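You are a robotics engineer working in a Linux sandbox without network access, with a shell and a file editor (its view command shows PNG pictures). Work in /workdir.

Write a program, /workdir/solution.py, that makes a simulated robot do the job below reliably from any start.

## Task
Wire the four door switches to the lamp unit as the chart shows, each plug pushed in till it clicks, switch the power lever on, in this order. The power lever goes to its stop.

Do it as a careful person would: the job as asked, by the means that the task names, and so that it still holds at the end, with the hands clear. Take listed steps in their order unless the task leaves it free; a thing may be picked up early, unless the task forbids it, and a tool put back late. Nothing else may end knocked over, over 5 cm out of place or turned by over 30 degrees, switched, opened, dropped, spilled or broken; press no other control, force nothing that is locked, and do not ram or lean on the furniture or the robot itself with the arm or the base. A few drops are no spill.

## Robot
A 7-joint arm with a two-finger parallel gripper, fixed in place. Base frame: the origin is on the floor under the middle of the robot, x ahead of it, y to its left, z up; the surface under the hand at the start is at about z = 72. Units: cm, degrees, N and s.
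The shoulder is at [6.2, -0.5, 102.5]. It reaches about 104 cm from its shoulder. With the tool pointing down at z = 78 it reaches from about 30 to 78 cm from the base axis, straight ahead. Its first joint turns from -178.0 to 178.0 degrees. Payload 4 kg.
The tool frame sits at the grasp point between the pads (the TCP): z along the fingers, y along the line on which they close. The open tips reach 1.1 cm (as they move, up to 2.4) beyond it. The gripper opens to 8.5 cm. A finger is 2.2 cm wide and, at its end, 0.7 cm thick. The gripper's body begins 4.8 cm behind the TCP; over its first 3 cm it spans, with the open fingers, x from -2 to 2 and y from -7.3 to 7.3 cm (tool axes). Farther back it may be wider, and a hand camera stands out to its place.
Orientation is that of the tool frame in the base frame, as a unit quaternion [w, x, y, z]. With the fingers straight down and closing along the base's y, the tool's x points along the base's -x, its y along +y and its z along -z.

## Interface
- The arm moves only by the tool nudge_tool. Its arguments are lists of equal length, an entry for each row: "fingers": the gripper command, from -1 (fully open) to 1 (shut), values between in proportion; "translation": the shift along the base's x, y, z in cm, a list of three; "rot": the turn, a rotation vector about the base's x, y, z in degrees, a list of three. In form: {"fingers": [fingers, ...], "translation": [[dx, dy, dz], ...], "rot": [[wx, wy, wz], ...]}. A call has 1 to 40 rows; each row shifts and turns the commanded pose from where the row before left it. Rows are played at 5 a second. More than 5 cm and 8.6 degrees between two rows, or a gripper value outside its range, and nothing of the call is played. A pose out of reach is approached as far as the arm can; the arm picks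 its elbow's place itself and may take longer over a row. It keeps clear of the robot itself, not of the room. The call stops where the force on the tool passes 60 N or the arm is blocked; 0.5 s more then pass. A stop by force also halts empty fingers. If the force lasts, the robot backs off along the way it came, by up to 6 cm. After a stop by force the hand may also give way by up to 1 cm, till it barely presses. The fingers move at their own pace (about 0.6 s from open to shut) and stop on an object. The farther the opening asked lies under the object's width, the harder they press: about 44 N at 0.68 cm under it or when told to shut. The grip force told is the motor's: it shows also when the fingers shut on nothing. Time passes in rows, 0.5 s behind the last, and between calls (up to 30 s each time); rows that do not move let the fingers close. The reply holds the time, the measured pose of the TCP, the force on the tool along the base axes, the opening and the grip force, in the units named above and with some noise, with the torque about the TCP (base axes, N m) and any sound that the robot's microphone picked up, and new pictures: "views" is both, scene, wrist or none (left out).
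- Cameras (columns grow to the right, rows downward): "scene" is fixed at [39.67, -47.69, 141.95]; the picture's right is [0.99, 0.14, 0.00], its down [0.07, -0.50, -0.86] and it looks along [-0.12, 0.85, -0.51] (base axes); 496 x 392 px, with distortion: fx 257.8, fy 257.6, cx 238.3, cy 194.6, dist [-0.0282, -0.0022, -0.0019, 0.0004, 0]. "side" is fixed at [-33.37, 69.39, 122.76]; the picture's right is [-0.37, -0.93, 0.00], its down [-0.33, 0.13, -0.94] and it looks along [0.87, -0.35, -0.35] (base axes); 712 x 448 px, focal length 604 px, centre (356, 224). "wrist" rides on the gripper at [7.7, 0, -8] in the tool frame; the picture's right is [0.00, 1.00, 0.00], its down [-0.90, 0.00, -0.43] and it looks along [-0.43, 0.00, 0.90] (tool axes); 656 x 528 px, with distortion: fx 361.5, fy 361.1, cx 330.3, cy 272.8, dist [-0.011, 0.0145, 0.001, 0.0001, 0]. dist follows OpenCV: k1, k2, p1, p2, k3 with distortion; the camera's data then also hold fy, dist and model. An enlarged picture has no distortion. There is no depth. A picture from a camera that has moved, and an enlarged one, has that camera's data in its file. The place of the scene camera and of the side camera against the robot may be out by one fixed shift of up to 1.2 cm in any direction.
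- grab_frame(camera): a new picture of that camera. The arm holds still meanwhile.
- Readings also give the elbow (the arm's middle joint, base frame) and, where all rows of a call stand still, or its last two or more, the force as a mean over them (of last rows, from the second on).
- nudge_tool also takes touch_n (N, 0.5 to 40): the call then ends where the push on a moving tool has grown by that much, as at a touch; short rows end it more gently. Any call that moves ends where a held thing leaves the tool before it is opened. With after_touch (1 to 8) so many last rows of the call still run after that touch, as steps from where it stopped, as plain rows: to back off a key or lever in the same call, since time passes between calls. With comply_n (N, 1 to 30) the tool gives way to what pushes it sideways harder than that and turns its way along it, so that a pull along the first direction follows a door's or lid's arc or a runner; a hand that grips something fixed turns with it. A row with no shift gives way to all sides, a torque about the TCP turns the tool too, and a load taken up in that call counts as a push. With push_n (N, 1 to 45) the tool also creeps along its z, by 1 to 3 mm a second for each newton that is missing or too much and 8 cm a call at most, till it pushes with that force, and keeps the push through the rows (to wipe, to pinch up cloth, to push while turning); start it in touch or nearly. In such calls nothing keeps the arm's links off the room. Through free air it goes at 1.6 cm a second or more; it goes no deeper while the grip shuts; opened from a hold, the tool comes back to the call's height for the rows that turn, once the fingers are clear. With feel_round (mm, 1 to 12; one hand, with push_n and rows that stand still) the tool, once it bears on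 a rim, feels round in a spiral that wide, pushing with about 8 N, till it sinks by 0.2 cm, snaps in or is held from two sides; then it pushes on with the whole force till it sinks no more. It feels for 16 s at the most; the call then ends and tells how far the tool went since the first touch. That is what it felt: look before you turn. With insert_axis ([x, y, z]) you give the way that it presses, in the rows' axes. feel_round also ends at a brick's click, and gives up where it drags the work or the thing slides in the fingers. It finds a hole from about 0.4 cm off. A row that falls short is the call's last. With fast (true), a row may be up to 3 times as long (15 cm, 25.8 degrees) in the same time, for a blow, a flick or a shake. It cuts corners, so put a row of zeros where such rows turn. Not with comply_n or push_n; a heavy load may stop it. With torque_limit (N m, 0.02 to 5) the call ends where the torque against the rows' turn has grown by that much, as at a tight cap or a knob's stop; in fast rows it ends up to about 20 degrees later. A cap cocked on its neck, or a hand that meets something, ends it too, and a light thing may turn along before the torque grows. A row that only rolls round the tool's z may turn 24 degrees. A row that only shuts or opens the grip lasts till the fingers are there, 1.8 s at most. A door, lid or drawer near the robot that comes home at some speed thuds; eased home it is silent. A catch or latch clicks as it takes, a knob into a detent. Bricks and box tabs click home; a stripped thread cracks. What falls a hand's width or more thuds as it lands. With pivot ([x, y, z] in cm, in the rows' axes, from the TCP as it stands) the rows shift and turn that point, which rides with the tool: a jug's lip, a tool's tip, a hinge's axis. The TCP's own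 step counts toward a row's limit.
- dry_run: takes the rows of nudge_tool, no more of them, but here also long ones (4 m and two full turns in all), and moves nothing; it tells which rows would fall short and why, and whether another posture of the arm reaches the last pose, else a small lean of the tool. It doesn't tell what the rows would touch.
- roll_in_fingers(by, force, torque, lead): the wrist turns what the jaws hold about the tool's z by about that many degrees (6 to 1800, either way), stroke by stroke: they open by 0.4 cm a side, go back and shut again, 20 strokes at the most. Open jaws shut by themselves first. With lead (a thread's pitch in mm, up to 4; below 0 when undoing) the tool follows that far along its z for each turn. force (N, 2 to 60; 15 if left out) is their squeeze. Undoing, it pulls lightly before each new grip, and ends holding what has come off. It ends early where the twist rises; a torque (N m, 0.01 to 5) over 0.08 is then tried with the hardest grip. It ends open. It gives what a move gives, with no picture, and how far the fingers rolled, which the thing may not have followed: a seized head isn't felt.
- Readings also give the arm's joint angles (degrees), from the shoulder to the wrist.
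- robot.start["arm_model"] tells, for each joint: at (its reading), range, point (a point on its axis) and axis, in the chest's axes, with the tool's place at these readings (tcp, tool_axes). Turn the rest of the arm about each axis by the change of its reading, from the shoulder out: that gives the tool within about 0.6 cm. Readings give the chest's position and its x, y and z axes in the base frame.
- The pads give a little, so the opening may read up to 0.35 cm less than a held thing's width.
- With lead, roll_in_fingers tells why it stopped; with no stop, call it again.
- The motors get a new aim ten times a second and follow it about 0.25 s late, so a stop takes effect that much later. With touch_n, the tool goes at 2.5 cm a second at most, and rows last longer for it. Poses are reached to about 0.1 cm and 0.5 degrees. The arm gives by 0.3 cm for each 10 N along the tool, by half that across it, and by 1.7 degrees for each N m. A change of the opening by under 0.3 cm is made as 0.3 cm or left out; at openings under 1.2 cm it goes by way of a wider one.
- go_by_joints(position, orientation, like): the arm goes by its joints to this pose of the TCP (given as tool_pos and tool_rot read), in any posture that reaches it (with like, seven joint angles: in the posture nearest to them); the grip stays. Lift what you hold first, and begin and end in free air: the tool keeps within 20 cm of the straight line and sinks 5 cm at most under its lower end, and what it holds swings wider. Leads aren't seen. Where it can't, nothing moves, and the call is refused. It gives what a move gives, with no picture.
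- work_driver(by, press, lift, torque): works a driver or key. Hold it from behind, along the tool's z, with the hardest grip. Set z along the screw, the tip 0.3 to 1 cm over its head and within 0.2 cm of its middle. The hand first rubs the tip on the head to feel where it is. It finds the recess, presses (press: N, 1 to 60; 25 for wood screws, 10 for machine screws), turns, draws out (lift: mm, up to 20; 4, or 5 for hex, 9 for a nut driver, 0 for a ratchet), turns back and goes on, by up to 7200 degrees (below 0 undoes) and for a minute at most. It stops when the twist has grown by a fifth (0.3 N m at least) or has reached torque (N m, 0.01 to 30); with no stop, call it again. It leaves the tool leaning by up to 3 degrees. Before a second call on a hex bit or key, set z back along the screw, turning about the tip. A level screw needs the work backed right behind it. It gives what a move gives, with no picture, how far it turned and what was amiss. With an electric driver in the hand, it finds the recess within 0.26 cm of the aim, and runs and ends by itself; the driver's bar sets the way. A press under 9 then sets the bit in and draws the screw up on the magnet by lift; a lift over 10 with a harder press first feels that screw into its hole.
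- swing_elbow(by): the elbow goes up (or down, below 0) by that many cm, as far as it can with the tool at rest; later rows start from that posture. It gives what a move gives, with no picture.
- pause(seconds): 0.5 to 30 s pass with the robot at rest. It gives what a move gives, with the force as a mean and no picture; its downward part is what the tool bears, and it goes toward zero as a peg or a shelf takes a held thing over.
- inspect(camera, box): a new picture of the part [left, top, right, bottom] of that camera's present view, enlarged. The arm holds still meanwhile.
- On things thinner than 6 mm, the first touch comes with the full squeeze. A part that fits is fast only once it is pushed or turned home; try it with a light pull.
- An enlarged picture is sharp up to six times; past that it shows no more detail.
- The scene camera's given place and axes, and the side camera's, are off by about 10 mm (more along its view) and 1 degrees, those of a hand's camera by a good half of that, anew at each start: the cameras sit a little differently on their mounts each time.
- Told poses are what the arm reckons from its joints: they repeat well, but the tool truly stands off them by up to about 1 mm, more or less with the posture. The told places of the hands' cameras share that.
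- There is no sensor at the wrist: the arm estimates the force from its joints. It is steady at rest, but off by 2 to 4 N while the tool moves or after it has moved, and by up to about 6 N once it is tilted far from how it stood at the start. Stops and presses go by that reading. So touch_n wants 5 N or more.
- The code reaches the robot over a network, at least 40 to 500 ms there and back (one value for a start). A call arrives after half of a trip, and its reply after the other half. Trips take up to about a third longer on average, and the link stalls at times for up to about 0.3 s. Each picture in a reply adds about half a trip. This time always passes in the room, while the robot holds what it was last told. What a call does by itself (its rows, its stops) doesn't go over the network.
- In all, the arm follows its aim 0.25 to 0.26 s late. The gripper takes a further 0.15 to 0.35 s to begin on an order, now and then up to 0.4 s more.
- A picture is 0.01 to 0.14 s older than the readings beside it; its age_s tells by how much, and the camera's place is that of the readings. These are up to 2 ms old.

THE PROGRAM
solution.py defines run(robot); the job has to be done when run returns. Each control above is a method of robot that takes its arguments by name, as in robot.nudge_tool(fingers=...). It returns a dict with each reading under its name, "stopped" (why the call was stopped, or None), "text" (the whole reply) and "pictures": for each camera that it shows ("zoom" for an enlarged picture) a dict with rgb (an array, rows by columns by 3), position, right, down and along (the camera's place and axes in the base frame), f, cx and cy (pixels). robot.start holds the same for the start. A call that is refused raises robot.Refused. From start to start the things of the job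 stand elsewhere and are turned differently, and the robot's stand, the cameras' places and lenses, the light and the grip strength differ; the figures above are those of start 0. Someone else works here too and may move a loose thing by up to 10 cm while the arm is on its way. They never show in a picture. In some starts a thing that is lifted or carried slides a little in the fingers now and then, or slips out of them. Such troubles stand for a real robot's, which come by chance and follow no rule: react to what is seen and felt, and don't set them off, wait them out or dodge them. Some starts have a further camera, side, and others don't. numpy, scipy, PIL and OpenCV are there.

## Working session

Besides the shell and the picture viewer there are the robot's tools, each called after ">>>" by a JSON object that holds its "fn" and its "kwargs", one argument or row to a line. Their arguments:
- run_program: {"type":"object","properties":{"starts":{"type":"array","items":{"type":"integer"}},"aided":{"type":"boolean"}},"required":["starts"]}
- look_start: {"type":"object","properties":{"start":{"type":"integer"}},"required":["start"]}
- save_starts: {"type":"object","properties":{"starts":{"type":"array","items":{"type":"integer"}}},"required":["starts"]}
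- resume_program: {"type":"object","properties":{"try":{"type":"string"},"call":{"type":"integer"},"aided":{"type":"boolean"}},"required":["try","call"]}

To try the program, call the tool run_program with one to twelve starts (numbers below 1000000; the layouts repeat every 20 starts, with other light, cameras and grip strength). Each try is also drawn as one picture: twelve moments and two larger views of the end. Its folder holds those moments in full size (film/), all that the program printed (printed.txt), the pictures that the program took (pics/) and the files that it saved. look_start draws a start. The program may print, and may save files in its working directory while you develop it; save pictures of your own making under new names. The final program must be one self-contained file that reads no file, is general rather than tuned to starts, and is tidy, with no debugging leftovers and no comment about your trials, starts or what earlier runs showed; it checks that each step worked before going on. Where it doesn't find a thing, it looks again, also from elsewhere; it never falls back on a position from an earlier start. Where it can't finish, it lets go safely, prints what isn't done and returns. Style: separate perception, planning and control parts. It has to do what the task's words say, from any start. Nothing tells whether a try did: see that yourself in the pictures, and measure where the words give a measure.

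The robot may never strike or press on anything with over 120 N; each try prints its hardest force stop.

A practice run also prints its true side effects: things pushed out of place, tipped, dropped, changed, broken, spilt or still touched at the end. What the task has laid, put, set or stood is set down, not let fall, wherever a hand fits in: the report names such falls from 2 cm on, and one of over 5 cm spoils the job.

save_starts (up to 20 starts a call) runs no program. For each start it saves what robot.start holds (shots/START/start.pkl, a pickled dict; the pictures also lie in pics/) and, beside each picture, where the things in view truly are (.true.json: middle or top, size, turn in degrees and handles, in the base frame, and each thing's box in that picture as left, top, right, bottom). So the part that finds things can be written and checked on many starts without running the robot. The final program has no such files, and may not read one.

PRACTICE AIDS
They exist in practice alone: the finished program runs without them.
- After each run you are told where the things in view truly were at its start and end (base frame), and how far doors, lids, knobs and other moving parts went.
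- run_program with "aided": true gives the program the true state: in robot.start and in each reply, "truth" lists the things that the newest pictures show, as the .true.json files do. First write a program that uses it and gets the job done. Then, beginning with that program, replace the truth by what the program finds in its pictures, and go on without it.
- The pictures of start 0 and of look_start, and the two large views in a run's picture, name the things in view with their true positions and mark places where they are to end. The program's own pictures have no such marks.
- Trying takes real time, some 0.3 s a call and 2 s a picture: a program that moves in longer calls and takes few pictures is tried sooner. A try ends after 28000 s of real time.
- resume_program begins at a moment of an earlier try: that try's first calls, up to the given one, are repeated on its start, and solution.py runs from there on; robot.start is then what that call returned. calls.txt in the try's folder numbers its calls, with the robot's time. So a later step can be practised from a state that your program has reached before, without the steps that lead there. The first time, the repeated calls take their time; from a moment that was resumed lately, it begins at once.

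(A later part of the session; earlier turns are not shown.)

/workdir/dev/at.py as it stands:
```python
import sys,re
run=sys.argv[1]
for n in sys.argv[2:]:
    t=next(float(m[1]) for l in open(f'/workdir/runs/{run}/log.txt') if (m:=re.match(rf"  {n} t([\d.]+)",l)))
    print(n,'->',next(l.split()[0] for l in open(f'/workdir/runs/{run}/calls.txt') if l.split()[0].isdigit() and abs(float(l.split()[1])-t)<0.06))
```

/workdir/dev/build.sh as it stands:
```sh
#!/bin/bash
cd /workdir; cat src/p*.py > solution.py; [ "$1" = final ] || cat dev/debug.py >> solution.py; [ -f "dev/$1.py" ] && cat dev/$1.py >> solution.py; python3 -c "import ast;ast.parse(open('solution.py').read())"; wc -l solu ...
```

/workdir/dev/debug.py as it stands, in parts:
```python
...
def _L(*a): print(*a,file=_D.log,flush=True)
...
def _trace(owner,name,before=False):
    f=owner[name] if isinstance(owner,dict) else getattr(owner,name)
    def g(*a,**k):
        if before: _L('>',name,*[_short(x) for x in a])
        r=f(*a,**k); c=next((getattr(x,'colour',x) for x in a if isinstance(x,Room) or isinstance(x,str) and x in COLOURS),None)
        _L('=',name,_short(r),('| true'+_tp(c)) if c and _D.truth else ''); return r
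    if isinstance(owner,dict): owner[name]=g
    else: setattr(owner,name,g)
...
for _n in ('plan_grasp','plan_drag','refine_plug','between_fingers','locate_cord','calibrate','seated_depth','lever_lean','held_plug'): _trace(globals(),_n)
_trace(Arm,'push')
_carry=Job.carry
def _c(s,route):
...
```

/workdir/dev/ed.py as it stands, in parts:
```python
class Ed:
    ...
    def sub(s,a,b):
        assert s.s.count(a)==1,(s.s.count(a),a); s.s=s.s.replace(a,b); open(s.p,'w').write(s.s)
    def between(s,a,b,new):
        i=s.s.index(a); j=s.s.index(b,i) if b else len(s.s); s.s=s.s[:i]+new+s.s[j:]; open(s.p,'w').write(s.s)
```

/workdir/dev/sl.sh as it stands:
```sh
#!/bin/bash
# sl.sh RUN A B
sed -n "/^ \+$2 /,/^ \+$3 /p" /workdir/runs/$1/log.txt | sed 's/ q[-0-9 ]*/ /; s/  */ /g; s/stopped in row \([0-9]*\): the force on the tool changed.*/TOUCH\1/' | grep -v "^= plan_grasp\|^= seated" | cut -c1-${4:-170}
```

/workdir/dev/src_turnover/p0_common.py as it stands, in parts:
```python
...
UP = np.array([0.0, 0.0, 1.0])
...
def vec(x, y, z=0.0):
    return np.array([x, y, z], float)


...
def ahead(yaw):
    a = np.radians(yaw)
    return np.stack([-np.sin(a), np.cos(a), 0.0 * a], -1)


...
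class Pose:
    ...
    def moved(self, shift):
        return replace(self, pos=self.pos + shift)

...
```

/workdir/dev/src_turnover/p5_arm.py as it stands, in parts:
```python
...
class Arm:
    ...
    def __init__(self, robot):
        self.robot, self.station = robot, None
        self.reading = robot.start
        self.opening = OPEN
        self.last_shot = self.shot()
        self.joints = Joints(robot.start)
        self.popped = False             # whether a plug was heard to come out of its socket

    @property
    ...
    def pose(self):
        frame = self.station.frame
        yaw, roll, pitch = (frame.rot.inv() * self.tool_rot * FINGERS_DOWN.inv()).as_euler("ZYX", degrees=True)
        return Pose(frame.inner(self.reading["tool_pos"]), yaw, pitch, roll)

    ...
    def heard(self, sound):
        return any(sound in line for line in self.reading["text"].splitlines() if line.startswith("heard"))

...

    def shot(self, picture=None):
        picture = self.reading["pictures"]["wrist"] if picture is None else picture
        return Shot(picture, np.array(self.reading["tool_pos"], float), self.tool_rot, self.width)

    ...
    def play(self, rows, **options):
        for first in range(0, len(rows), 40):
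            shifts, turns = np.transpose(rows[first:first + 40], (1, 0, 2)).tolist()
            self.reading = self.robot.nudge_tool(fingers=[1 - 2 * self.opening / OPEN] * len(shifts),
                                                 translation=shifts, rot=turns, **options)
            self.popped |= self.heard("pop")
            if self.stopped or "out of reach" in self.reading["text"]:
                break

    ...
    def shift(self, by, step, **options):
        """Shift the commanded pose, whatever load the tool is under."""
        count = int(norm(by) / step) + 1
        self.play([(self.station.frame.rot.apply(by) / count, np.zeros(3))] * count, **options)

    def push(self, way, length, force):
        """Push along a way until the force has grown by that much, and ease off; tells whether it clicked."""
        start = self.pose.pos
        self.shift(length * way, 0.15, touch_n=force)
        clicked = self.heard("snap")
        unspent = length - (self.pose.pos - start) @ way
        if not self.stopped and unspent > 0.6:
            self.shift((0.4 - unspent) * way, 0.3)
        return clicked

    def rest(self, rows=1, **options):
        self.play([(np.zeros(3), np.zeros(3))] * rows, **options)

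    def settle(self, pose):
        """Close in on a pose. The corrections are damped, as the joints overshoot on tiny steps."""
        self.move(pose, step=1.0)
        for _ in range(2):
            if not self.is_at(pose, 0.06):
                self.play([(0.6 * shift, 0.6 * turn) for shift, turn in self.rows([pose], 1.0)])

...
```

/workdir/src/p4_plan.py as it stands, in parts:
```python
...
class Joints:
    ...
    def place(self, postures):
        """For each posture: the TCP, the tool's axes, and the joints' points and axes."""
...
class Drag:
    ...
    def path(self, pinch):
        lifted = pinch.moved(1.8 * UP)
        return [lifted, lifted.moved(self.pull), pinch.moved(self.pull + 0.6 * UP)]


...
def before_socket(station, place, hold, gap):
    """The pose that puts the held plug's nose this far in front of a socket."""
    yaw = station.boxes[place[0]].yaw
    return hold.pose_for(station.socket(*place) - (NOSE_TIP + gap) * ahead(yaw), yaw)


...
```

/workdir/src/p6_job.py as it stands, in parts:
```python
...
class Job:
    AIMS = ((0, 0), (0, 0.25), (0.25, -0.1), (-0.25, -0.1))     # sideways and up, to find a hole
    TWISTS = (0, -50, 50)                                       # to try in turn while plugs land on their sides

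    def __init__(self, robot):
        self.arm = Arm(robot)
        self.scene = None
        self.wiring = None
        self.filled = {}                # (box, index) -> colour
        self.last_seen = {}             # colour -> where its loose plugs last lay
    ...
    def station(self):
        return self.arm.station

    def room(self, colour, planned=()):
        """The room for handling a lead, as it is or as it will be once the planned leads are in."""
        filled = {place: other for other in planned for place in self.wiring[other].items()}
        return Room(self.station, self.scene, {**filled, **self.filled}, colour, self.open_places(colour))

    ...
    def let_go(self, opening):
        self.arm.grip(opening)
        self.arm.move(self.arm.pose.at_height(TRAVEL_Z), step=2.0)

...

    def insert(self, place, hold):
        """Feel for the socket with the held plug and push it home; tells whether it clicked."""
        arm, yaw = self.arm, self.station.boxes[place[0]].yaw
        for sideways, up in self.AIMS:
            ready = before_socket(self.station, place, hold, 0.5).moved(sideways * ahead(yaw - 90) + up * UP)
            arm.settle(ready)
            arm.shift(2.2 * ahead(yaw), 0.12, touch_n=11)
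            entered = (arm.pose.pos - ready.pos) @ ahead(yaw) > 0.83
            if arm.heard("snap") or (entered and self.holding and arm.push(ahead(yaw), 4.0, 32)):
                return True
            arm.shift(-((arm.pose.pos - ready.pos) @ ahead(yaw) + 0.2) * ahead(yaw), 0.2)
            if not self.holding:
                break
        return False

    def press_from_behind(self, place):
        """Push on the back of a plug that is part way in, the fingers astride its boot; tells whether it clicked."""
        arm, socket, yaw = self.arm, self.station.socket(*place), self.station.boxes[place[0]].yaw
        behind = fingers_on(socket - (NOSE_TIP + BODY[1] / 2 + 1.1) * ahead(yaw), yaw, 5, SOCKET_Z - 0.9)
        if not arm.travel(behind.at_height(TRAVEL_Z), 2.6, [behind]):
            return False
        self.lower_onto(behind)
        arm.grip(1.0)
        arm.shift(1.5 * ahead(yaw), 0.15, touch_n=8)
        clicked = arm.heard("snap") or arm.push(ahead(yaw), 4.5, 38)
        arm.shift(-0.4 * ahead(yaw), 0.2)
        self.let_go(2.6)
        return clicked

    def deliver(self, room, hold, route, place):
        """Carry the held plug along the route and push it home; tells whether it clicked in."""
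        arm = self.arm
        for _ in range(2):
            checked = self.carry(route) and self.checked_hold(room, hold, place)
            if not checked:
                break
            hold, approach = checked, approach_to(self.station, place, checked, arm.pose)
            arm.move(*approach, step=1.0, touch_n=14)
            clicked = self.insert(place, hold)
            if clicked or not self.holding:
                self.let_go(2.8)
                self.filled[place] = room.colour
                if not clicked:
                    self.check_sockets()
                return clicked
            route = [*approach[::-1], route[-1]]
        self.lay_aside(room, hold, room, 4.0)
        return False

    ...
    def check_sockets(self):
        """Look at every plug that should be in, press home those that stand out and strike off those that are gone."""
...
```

```bash
cd /workdir && python3 - <<'EOF'
import sys; sys.path.insert(0,'dev')
from ed import Ed
e=Ed('src/p6_job.py')
e.sub('''((0, 0), (0, 0.25), (0.25, -0.1), (-0.25, -0.1))     # sideways and up, to find a hole''','''((0, 0), (0, 0.22), (0.22, 0), (-0.22, 0), (0, -0.22))       # sideways and up, to find a hole''')
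e.between('    def insert(','    def press_from_behind(','''    def insert(self, place, hold):
        """Feel for the socket with the held plug and push; tells whether the plug has gone into it at all."""
        arm, yaw = self.arm, self.station.boxes[place[0]].yaw
        for sideways, up in self.AIMS:
            ready = before_socket(self.station, place, hold, 0.5).moved(sideways * ahead(yaw - 90) + up * UP)
            arm.settle(ready)
            arm.clicked = False
            arm.shift(2.2 * ahead(yaw), 0.12, touch_n=11)
            if not arm.clicked and self.holding and arm.advance(ready, yaw) > 0.83:
                arm.push(ahead(yaw), 4.0, 32)
            if arm.clicked or not self.holding or arm.advance(ready, yaw) > 2.0:
                return True
            arm.shift(-(arm.advance(ready, yaw) + 0.2) * ahead(yaw), 0.2)
        return False

''')
e.sub('''        arm.shift(1.5 * ahead(yaw), 0.15, touch_n=8)
        clicked = arm.heard("snap") or arm.push(ahead(yaw), 4.5, 38)
        arm.shift(-0.4 * ahead(yaw), 0.2)
        self.let_go(2.6)
        return clicked
''','''        arm.clicked = False
        arm.shift(1.5 * ahead(yaw), 0.15, touch_n=8)
        if not arm.clicked:
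            arm.push(ahead(yaw), 4.5, 38)
        arm.shift(-0.4 * ahead(yaw), 0.2)
        self.let_go(2.6)
        return arm.clicked
''')
e.sub('''            clicked = self.insert(place, hold)
            if clicked or not self.holding:
                self.let_go(2.8)
                self.filled[place] = room.colour
                if not clicked:
                    self.check_sockets()
                return clicked
''','''            if self.insert(place, hold):
                self.let_go(2.8)
                self.filled[place] = room.colour
                if not arm.clicked:
                    self.check_sockets()
                return place in self.filled
''')
e=Ed('src/p5_arm.py')
e.sub('''        self.popped = False             # whether a plug was heard to come out of its socket
''','''        self.clicked = False            # whether a plug was heard to go home
        self.popped = False             # whether one was heard to come out of its socket
''')
e.sub('''            self.popped |= self.heard("pop")
''','''            self.clicked |= self.heard("snap")
            self.popped |= self.heard("pop")
''')
e.between('    def push(','    def rest(','''    def push(self, way, length, force):
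        """Push along a way until the force has grown by that much, and ease off."""
        start = self.pose.pos
        self.shift(length * way, 0.15, touch_n=force)
        unspent = length - (self.pose.pos - start) @ way
        if not self.stopped and unspent > 0.6:
            self.shift((0.4 - unspent) * way, 0.3)

''')
e.sub('''    def shot(self''','''    def advance(self, start, yaw):
        """How far the tool has come from a pose along that yaw."""
        return (self.pose.pos - start.pos) @ ahead(yaw)

    def shot(self''')
e=Ed('dev/debug.py'); e.sub("_trace(Arm,'push')\n","")
EOF
dev/sl.sh 035_start62 64 84 | grep -v "nudge1 " | tail -12; python3 dev/at.py 035_start62 76 77 78 79 80
```

```text
 76 inspect 
= held_plug Plug([-19.92 -8.46 3.66] y-0 p-1.1 r0 m0.00) | true w[-20.07 -8.41 3.42] 0/90h1.3 w[ 6.01 -10.3 0.42] -81/90h1.3
= checked_hold Hold([-0.41 -0. 2.06] p10.8 r0) | true w[-20.07 -8.41 3.42] 0/90h1.3 w[ 6.01 -10.3 0.42] -81/90h1.3
 77 t233.9 nudge10 [-19.98 -4.36 6.16] y0 p10.7 r0 F[ 1 1 -1] w1.59 g26 {'touch_n': 14} 
 79 t239.4 nudge19 [-20.01 -2.49 6.21] y0 p10.5 r0 F[ 0 2 -2] w1.59 g27 {'touch_n': 11} ['TOUCH19
 80 t244.1 nudge27 [-20.01 -1.42 6.02] y0 p8.8 r0 F[0 0 2] w1.59 g27 {'touch_n': 32} ['heard: snap', 'TOUCH20
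= push True 
= insert True 
 81 t245.6 nudge3 [-20.01 -1.41 5.93] y-0 p8.6 r0 F[1 0 0] w2.81 g0 
 82 t247.3 nudge5 [-20.03 -1.42 15.07] y0 p8.9 r0 F[ 0 1 -1] w2.81 g0 
= plug_in True | true w[-20.16 -1.26 4.02] 0/90h1.4 w[ 5.97 -10.35 0.42] -69/90h1.3
 83 t249.7 nudge8 [ 4.49 -10.82 23.54] y-0 p-10.1 r0 F[0 1 0] w8.53 g0 Traceback (most recent call last):
  File "/workdir/dev/at.py", line 4, in <module>
    t=next(float(m[1]) for l in open(f'/workdir/runs/{run}/log.txt') if (m:=re.match(rf"  {n} t([\d.]+)",l)))
StopIteration
```

```bash
cd /workdir && python3 dev/at.py 035_start62 79 && cat > dev/exp.py <<'EOF'
arm.shift(vec(0,-0.3),0.1)
job.let_go(2.8)
job.check_sockets()
_L('filled',job.filled,arm.clicked)
job.check_sockets()
EOF
echo '{"run":"035_start62","n":66,"filled":[["white",["door",2]]]}' > dev/var.json; ls runs/035_start62/c06*; dev/build.sh e3
```

```text
79 -> 102
runs/035_start62/c061.pkl
runs/035_start62/c066.pkl
2157 solution.py
```

>>> {"fn": "resume_program", "kwargs": {
  "try": "035_start62",
  "call": 102,
  "aided": true
}}

```text
start 62: the program ran to its end; ended at 231 s after 17 calls; force stops 0; side effects: none; picture: runs/036_start62/film.png
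truly, at the start (base frame, cm): green test lead middle [70.7, 26.6, 72.2]; green plug middle [80.2, 32.8, 72.6], turned -58.0 degrees; green plug middle [82.6, 28.8, 72.6], turned -58.0 degrees; red test lead middle [46.9, 38.1, 72.2]; red plug middle [36.7, 42.8, 72.6], turned 67.0 degrees; red plug middle [38.5, 47.0, 72.6], turned 67.0 degrees; white test lead middle [48.8, 27.6, 72.2]; white plug middle [59.5, 22.3, 72.6], turned -127.0 degrees; white plug middle [56.7, 18.7, 72.6], turned -127.0 degrees; yellow test lead middle [26.5, 55.3, 72.2]; yellow plug middle [31.5, 66.1, 72.6], turned -36.0 degrees; yellow plug middle [35.3, 63.4, 72.6], turned -36.0 degrees; power lever middle [57.6, 37.4, 81.1], turned to -22.0 degrees (shut -22.0, open 22.0)
truly, at the end (base frame, cm): green test lead middle [70.7, 26.6, 72.2]; green plug middle [80.2, 32.8, 72.6], turned -58.0 degrees; green plug middle [82.6, 28.8, 72.6], turned -58.0 degrees; red test lead middle [46.9, 38.1, 72.2]; red plug middle [36.7, 42.8, 72.6], turned 67.0 degrees; red plug middle [38.5, 47.0, 72.6], turned 67.0 degrees; white test lead middle [48.8, 27.6, 72.2]; white plug middle [59.5, 22.3, 72.6], turned -127.0 degrees; white plug middle [56.7, 18.7, 72.6], turned -127.0 degrees; yellow test lead middle [26.5, 55.3, 72.2]; yellow plug middle [31.5, 66.1, 72.6], turned -36.0 degrees; yellow plug middle [35.3, 63.4, 72.6], turned -36.0 degrees; power lever middle [57.6, 37.4, 81.1], turned to -22.0 degrees (shut -22.0, open 22.0); round mirror knob middle [19.4, 59.8, 72.8], turned -45.0 degrees; green unlock button middle [14.8, 63.6, 73.0], turned -51.0 degrees; white guide frame middle [20.2, 71.1, 74.1], turned -47.0 degrees
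truly, parts that move: power lever turns from -22 (shut) to 22 (open) degrees: -22 at the start, -22 to -22 on the way, -22 at the end
real 16 cpu 1
```

```bash
cd /workdir && cat runs/036_start62/log.txt | sed 's/ q[-0-9 ]*/ /; s/  */ /g' | cut -c1-190
```

```text
 1 t198.9 nudge1 [-9.16 -2.9 4.31] y-107 p2.9 r-0 F[1 0 0] w0.0 g20 {'views': 'wrist'} 
 2 t200.3 nudge3 [-9.18 -3.14 4.3 ] y-107 p2.9 r-0 F[1 1 0] w0.0 g21 
 3 t202.1 nudge3 [-9.46 -4.12 4.24] y-107 p3.0 r-0 F[ -2 -13 4] w2.4 g0 
 4 t204.0 nudge6 [-9.18 -3.22 15.02] y-107 p2.9 r-0 F[-1 2 -1] w2.81 g0 
 5 t208.3 nudge17 [-21.95 -2.22 18.11] y0 p-10.1 r-0 F[ 1 0 -1] w8.53 g0 
 6 t209.2 nudge1 [-21.93 -2.2 18.11] y0 p-10.1 r-0 F[ 1 0 -1] w8.53 g0 {'views': 'wrist'} 
= seated_depth [-0.25, 0.00] | true w[10.59 -7.1 0.42] -82/90h1.3 w[ 11.17 -11.62 0.42] -82/90h1.3
 7 t210.6 nudge1 [-21.93 -2.2 18.11] y0 p-10.1 r-0 F[ 1 0 -1] w8.53 g0 
 8 t212.5 nudge6 [-10.72 -9.87 36. ] y0 p0.2 r0 F[-2 -1 0] w8.53 g0 
 9 t223.7 go_by0 [-10.74 -9.9 36.05] y-0 p0.1 r-0 F[0 0 1] w8.53 g0 
 10 t226.0 nudge7 [-20.7 -4.31 17.74] y30 p-0.3 r0 F[ 1 0 -1] w8.53 g0 
 11 t226.9 nudge1 [-20.71 -4.22 17.75] y30 p-0.3 r0 F[ 1 0 -1] w8.53 g0 {'views': 'wrist'} 
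= seated_depth [-0.25, 0.07] | true w[10.59 -7.1 0.42] -82/90h1.3 w[ 11.17 -11.62 0.42] -82/90h1.3
 12 t230.1 nudge10 [-23.27 -4.35 17.88] y-30 p0.1 r-0 F[ 0 2 -1] w8.53 g0 
 13 t231.0 nudge1 [-23.27 -4.36 17.86] y-30 p0.1 r-0 F[0 2 0] w8.53 g0 {'views': 'wrist'} 
= seated_depth [-0.25, 0.07] | true w[10.59 -7.1 0.42] -82/90h1.3 w[ 11.17 -11.62 0.42] -82/90h1.3
= check_sockets None 
filled {} False
= check_sockets None 
```

```bash
cd /workdir && cat > dev/e4.py <<'EOF'
def _ins(self,place,hold):
    arm, yaw = self.arm, self.station.boxes[place[0]].yaw
    for sideways, up in self.AIMS:
        ready = before_socket(self.station, place, hold, 0.5).moved(sideways * ahead(yaw - 90) + up * UP)
        arm.settle(ready); arm.clicked = False
        arm.shift(2.2 * ahead(yaw), 0.12, touch_n=11)
        if arm.advance(ready, yaw) > 0.83: return True
        arm.shift(-(arm.advance(ready, yaw) + 0.2) * ahead(yaw), 0.2)
    return False
Job.insert=_ins
EOF
dev/build.sh e4
```

```text
2161 solution.py
```

>>> {"fn": "run_program", "kwargs": {
  "starts": [62,78],
  "aided": true
}}

```text
start 62: the program ran to its end; ended at 12906 s after 5381 calls; force stops 0; side effects: none; picture: runs/037_start62/film.png
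truly, at the start (base frame, cm): green test lead middle [70.7, 26.6, 72.2]; green plug middle [80.2, 32.8, 72.6], turned -58.0 degrees; green plug middle [82.6, 28.8, 72.6], turned -58.0 degrees; red test lead middle [46.9, 38.1, 72.2]; red plug middle [36.7, 42.8, 72.6], turned 67.0 degrees; red plug middle [38.5, 47.0, 72.6], turned 67.0 degrees; white test lead middle [48.8, 27.6, 72.2]; white plug middle [59.5, 22.3, 72.6], turned -127.0 degrees; white plug middle [56.7, 18.7, 72.6], turned -127.0 degrees; yellow test lead middle [26.5, 55.3, 72.2]; yellow plug middle [31.5, 66.1, 72.6], turned -36.0 degrees; yellow plug middle [35.3, 63.4, 72.6], turned -36.0 degrees; power lever middle [57.6, 37.4, 81.1], turned to -22.0 degrees (shut -22.0, open 22.0)
truly, at the end (base frame, cm): green test lead middle [48.2, 22.8, 73.4]; green plug middle [54.3, 35.9, 76.1], turned -45.0 degrees; green plug middle [61.2, 16.8, 72.8], turned -18.0 degrees; red test lead middle [70.8, 24.9, 75.2]; red plug middle [76.9, 14.7, 73.4], turned 48.0 degrees; red plug middle [59.5, 20.9, 72.7], turned 68.0 degrees; white test lead middle [43.8, 46.0, 76.8]; white plug middle [42.4, 45.5, 73.4], turned -142.0 degrees; white plug middle [39.2, 45.7, 72.8], turned -71.0 degrees; yellow test lead middle [50.7, 31.6, 73.7]; yellow plug middle [43.4, 36.8, 72.8], turned -35.0 degrees; yellow plug middle [57.1, 33.0, 76.2], turned -43.0 degrees; power lever middle [57.6, 37.4, 81.1], turned to -22.0 degrees (shut -22.0, open 22.0); scrap tray middle [75.0, 17.0, 74.0], turned -45.0 degrees; wiring chart middle [72.3, 63.8, 85.3], turned -43.0 degrees; round mirror knob middle [19.4, 60.0, 72.8], turned -45.0 degrees
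truly, parts that move: power lever turns from -22 (shut) to 22 (open) degrees: -22 at the start, -22 to -22 on the way, -22 at the end
Not done: the white lead is not plugged in at both ends.
Not done: the red lead is not plugged in at both ends.
Not done: the yellow lead is not plugged in at both ends.
Not done: the green lead is not plugged in at both ends.
Not done: the power is not switched on.
real 9930 cpu 1133

start 78: the program ran to its end; ended at 12131 s after 5151 calls; force stops 1, the hardest at 60 N; side effects: none; picture: runs/037_start78/film.png
truly, at the start (base frame, cm): green test lead middle [58.3, 31.4, 72.2]; green plug middle [68.3, 37.9, 72.6], turned -68.0 degrees; green plug middle [70.0, 33.7, 72.6], turned -68.0 degrees; red test lead middle [29.3, 44.4, 72.2]; red plug middle [17.4, 45.3, 72.6], turned 75.0 degrees; red plug middle [18.6, 49.7, 72.6], turned 75.0 degrees; white test lead middle [28.1, 37.4, 72.2]; white plug middle [40.0, 36.8, 72.6], turned -104.0 degrees; white plug middle [38.9, 32.4, 72.6], turned -104.0 degrees; yellow test lead middle [31.3, 67.2, 72.3]; yellow plug middle [38.9, 68.5, 72.6], turned -44.0 degrees; yellow plug middle [42.2, 65.3, 72.6], turned -44.0 degrees; power lever middle [47.0, 40.9, 81.1], turned to -22.0 degrees (shut -22.0, open 22.0)
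truly, at the end (base frame, cm): green test lead middle [22.7, 46.7, 74.5]; green plug middle [33.3, 37.1, 72.6], turned -115.0 degrees; green plug middle [19.8, 48.0, 72.8], turned -93.0 degrees; red test lead middle [28.4, 47.8, 73.7]; red plug middle [34.3, 39.5, 72.8], turned -84.0 degrees; red plug middle [28.0, 55.0, 76.1], turned -47.0 degrees; white test lead middle [44.6, 30.9, 74.5]; white plug middle [51.7, 28.3, 72.9], turned -164.0 degrees; white plug middle [46.7, 35.0, 72.7], turned 137.0 degrees; yellow test lead middle [15.5, 51.6, 75.3]; yellow plug middle [16.7, 55.4, 72.6], turned -32.0 degrees; yellow plug middle [14.2, 55.3, 73.0], turned -50.0 degrees; power lever middle [47.0, 40.9, 81.1], turned to -22.0 degrees (shut -22.0, open 22.0); round mirror knob middle [8.9, 63.3, 72.8], turned -45.0 degrees; green unlock button middle [4.3, 67.2, 73.0], turned -51.0 degrees; white guide frame middle [9.6, 74.6, 74.1], turned -47.0 degrees
truly, parts that move: power lever turns from -22 (shut) to 22 (open) degrees: -22 at the start, -22 to -22 on the way, -22 at the end
Not done: the white lead is not plugged in at both ends.
Not done: the red lead is not plugged in at both ends.
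Not done: the yellow lead is not plugged in at both ends.
Not done: the green lead is not plugged in at both ends.
Not done: the power is not switched on.
real 8991 cpu 1378
```

```bash
cd /workdir; ls; ls tries 2>/dev/null | tail -20; cat dev/build.sh; wc -l src/*.py
```

```text
dev
pics
runs
shots
solution.py
src
start0
#!/bin/bash
cd /workdir; cat src/p*.py > solution.py; [ "$1" = final ] || cat dev/debug.py >> solution.py; [ -f "dev/$1.py" ] && cat dev/$1.py >> solution.py; python3 -c "import ast;ast.parse(open('solution.py').read())"; wc -l solution.py
   202 src/p0_common.py
   144 src/p1_view.py
   227 src/p2_station.py
   335 src/p3_leads.py
   517 src/p4_plan.py
   172 src/p5_arm.py
   457 src/p6_job.py
  2054 total
```

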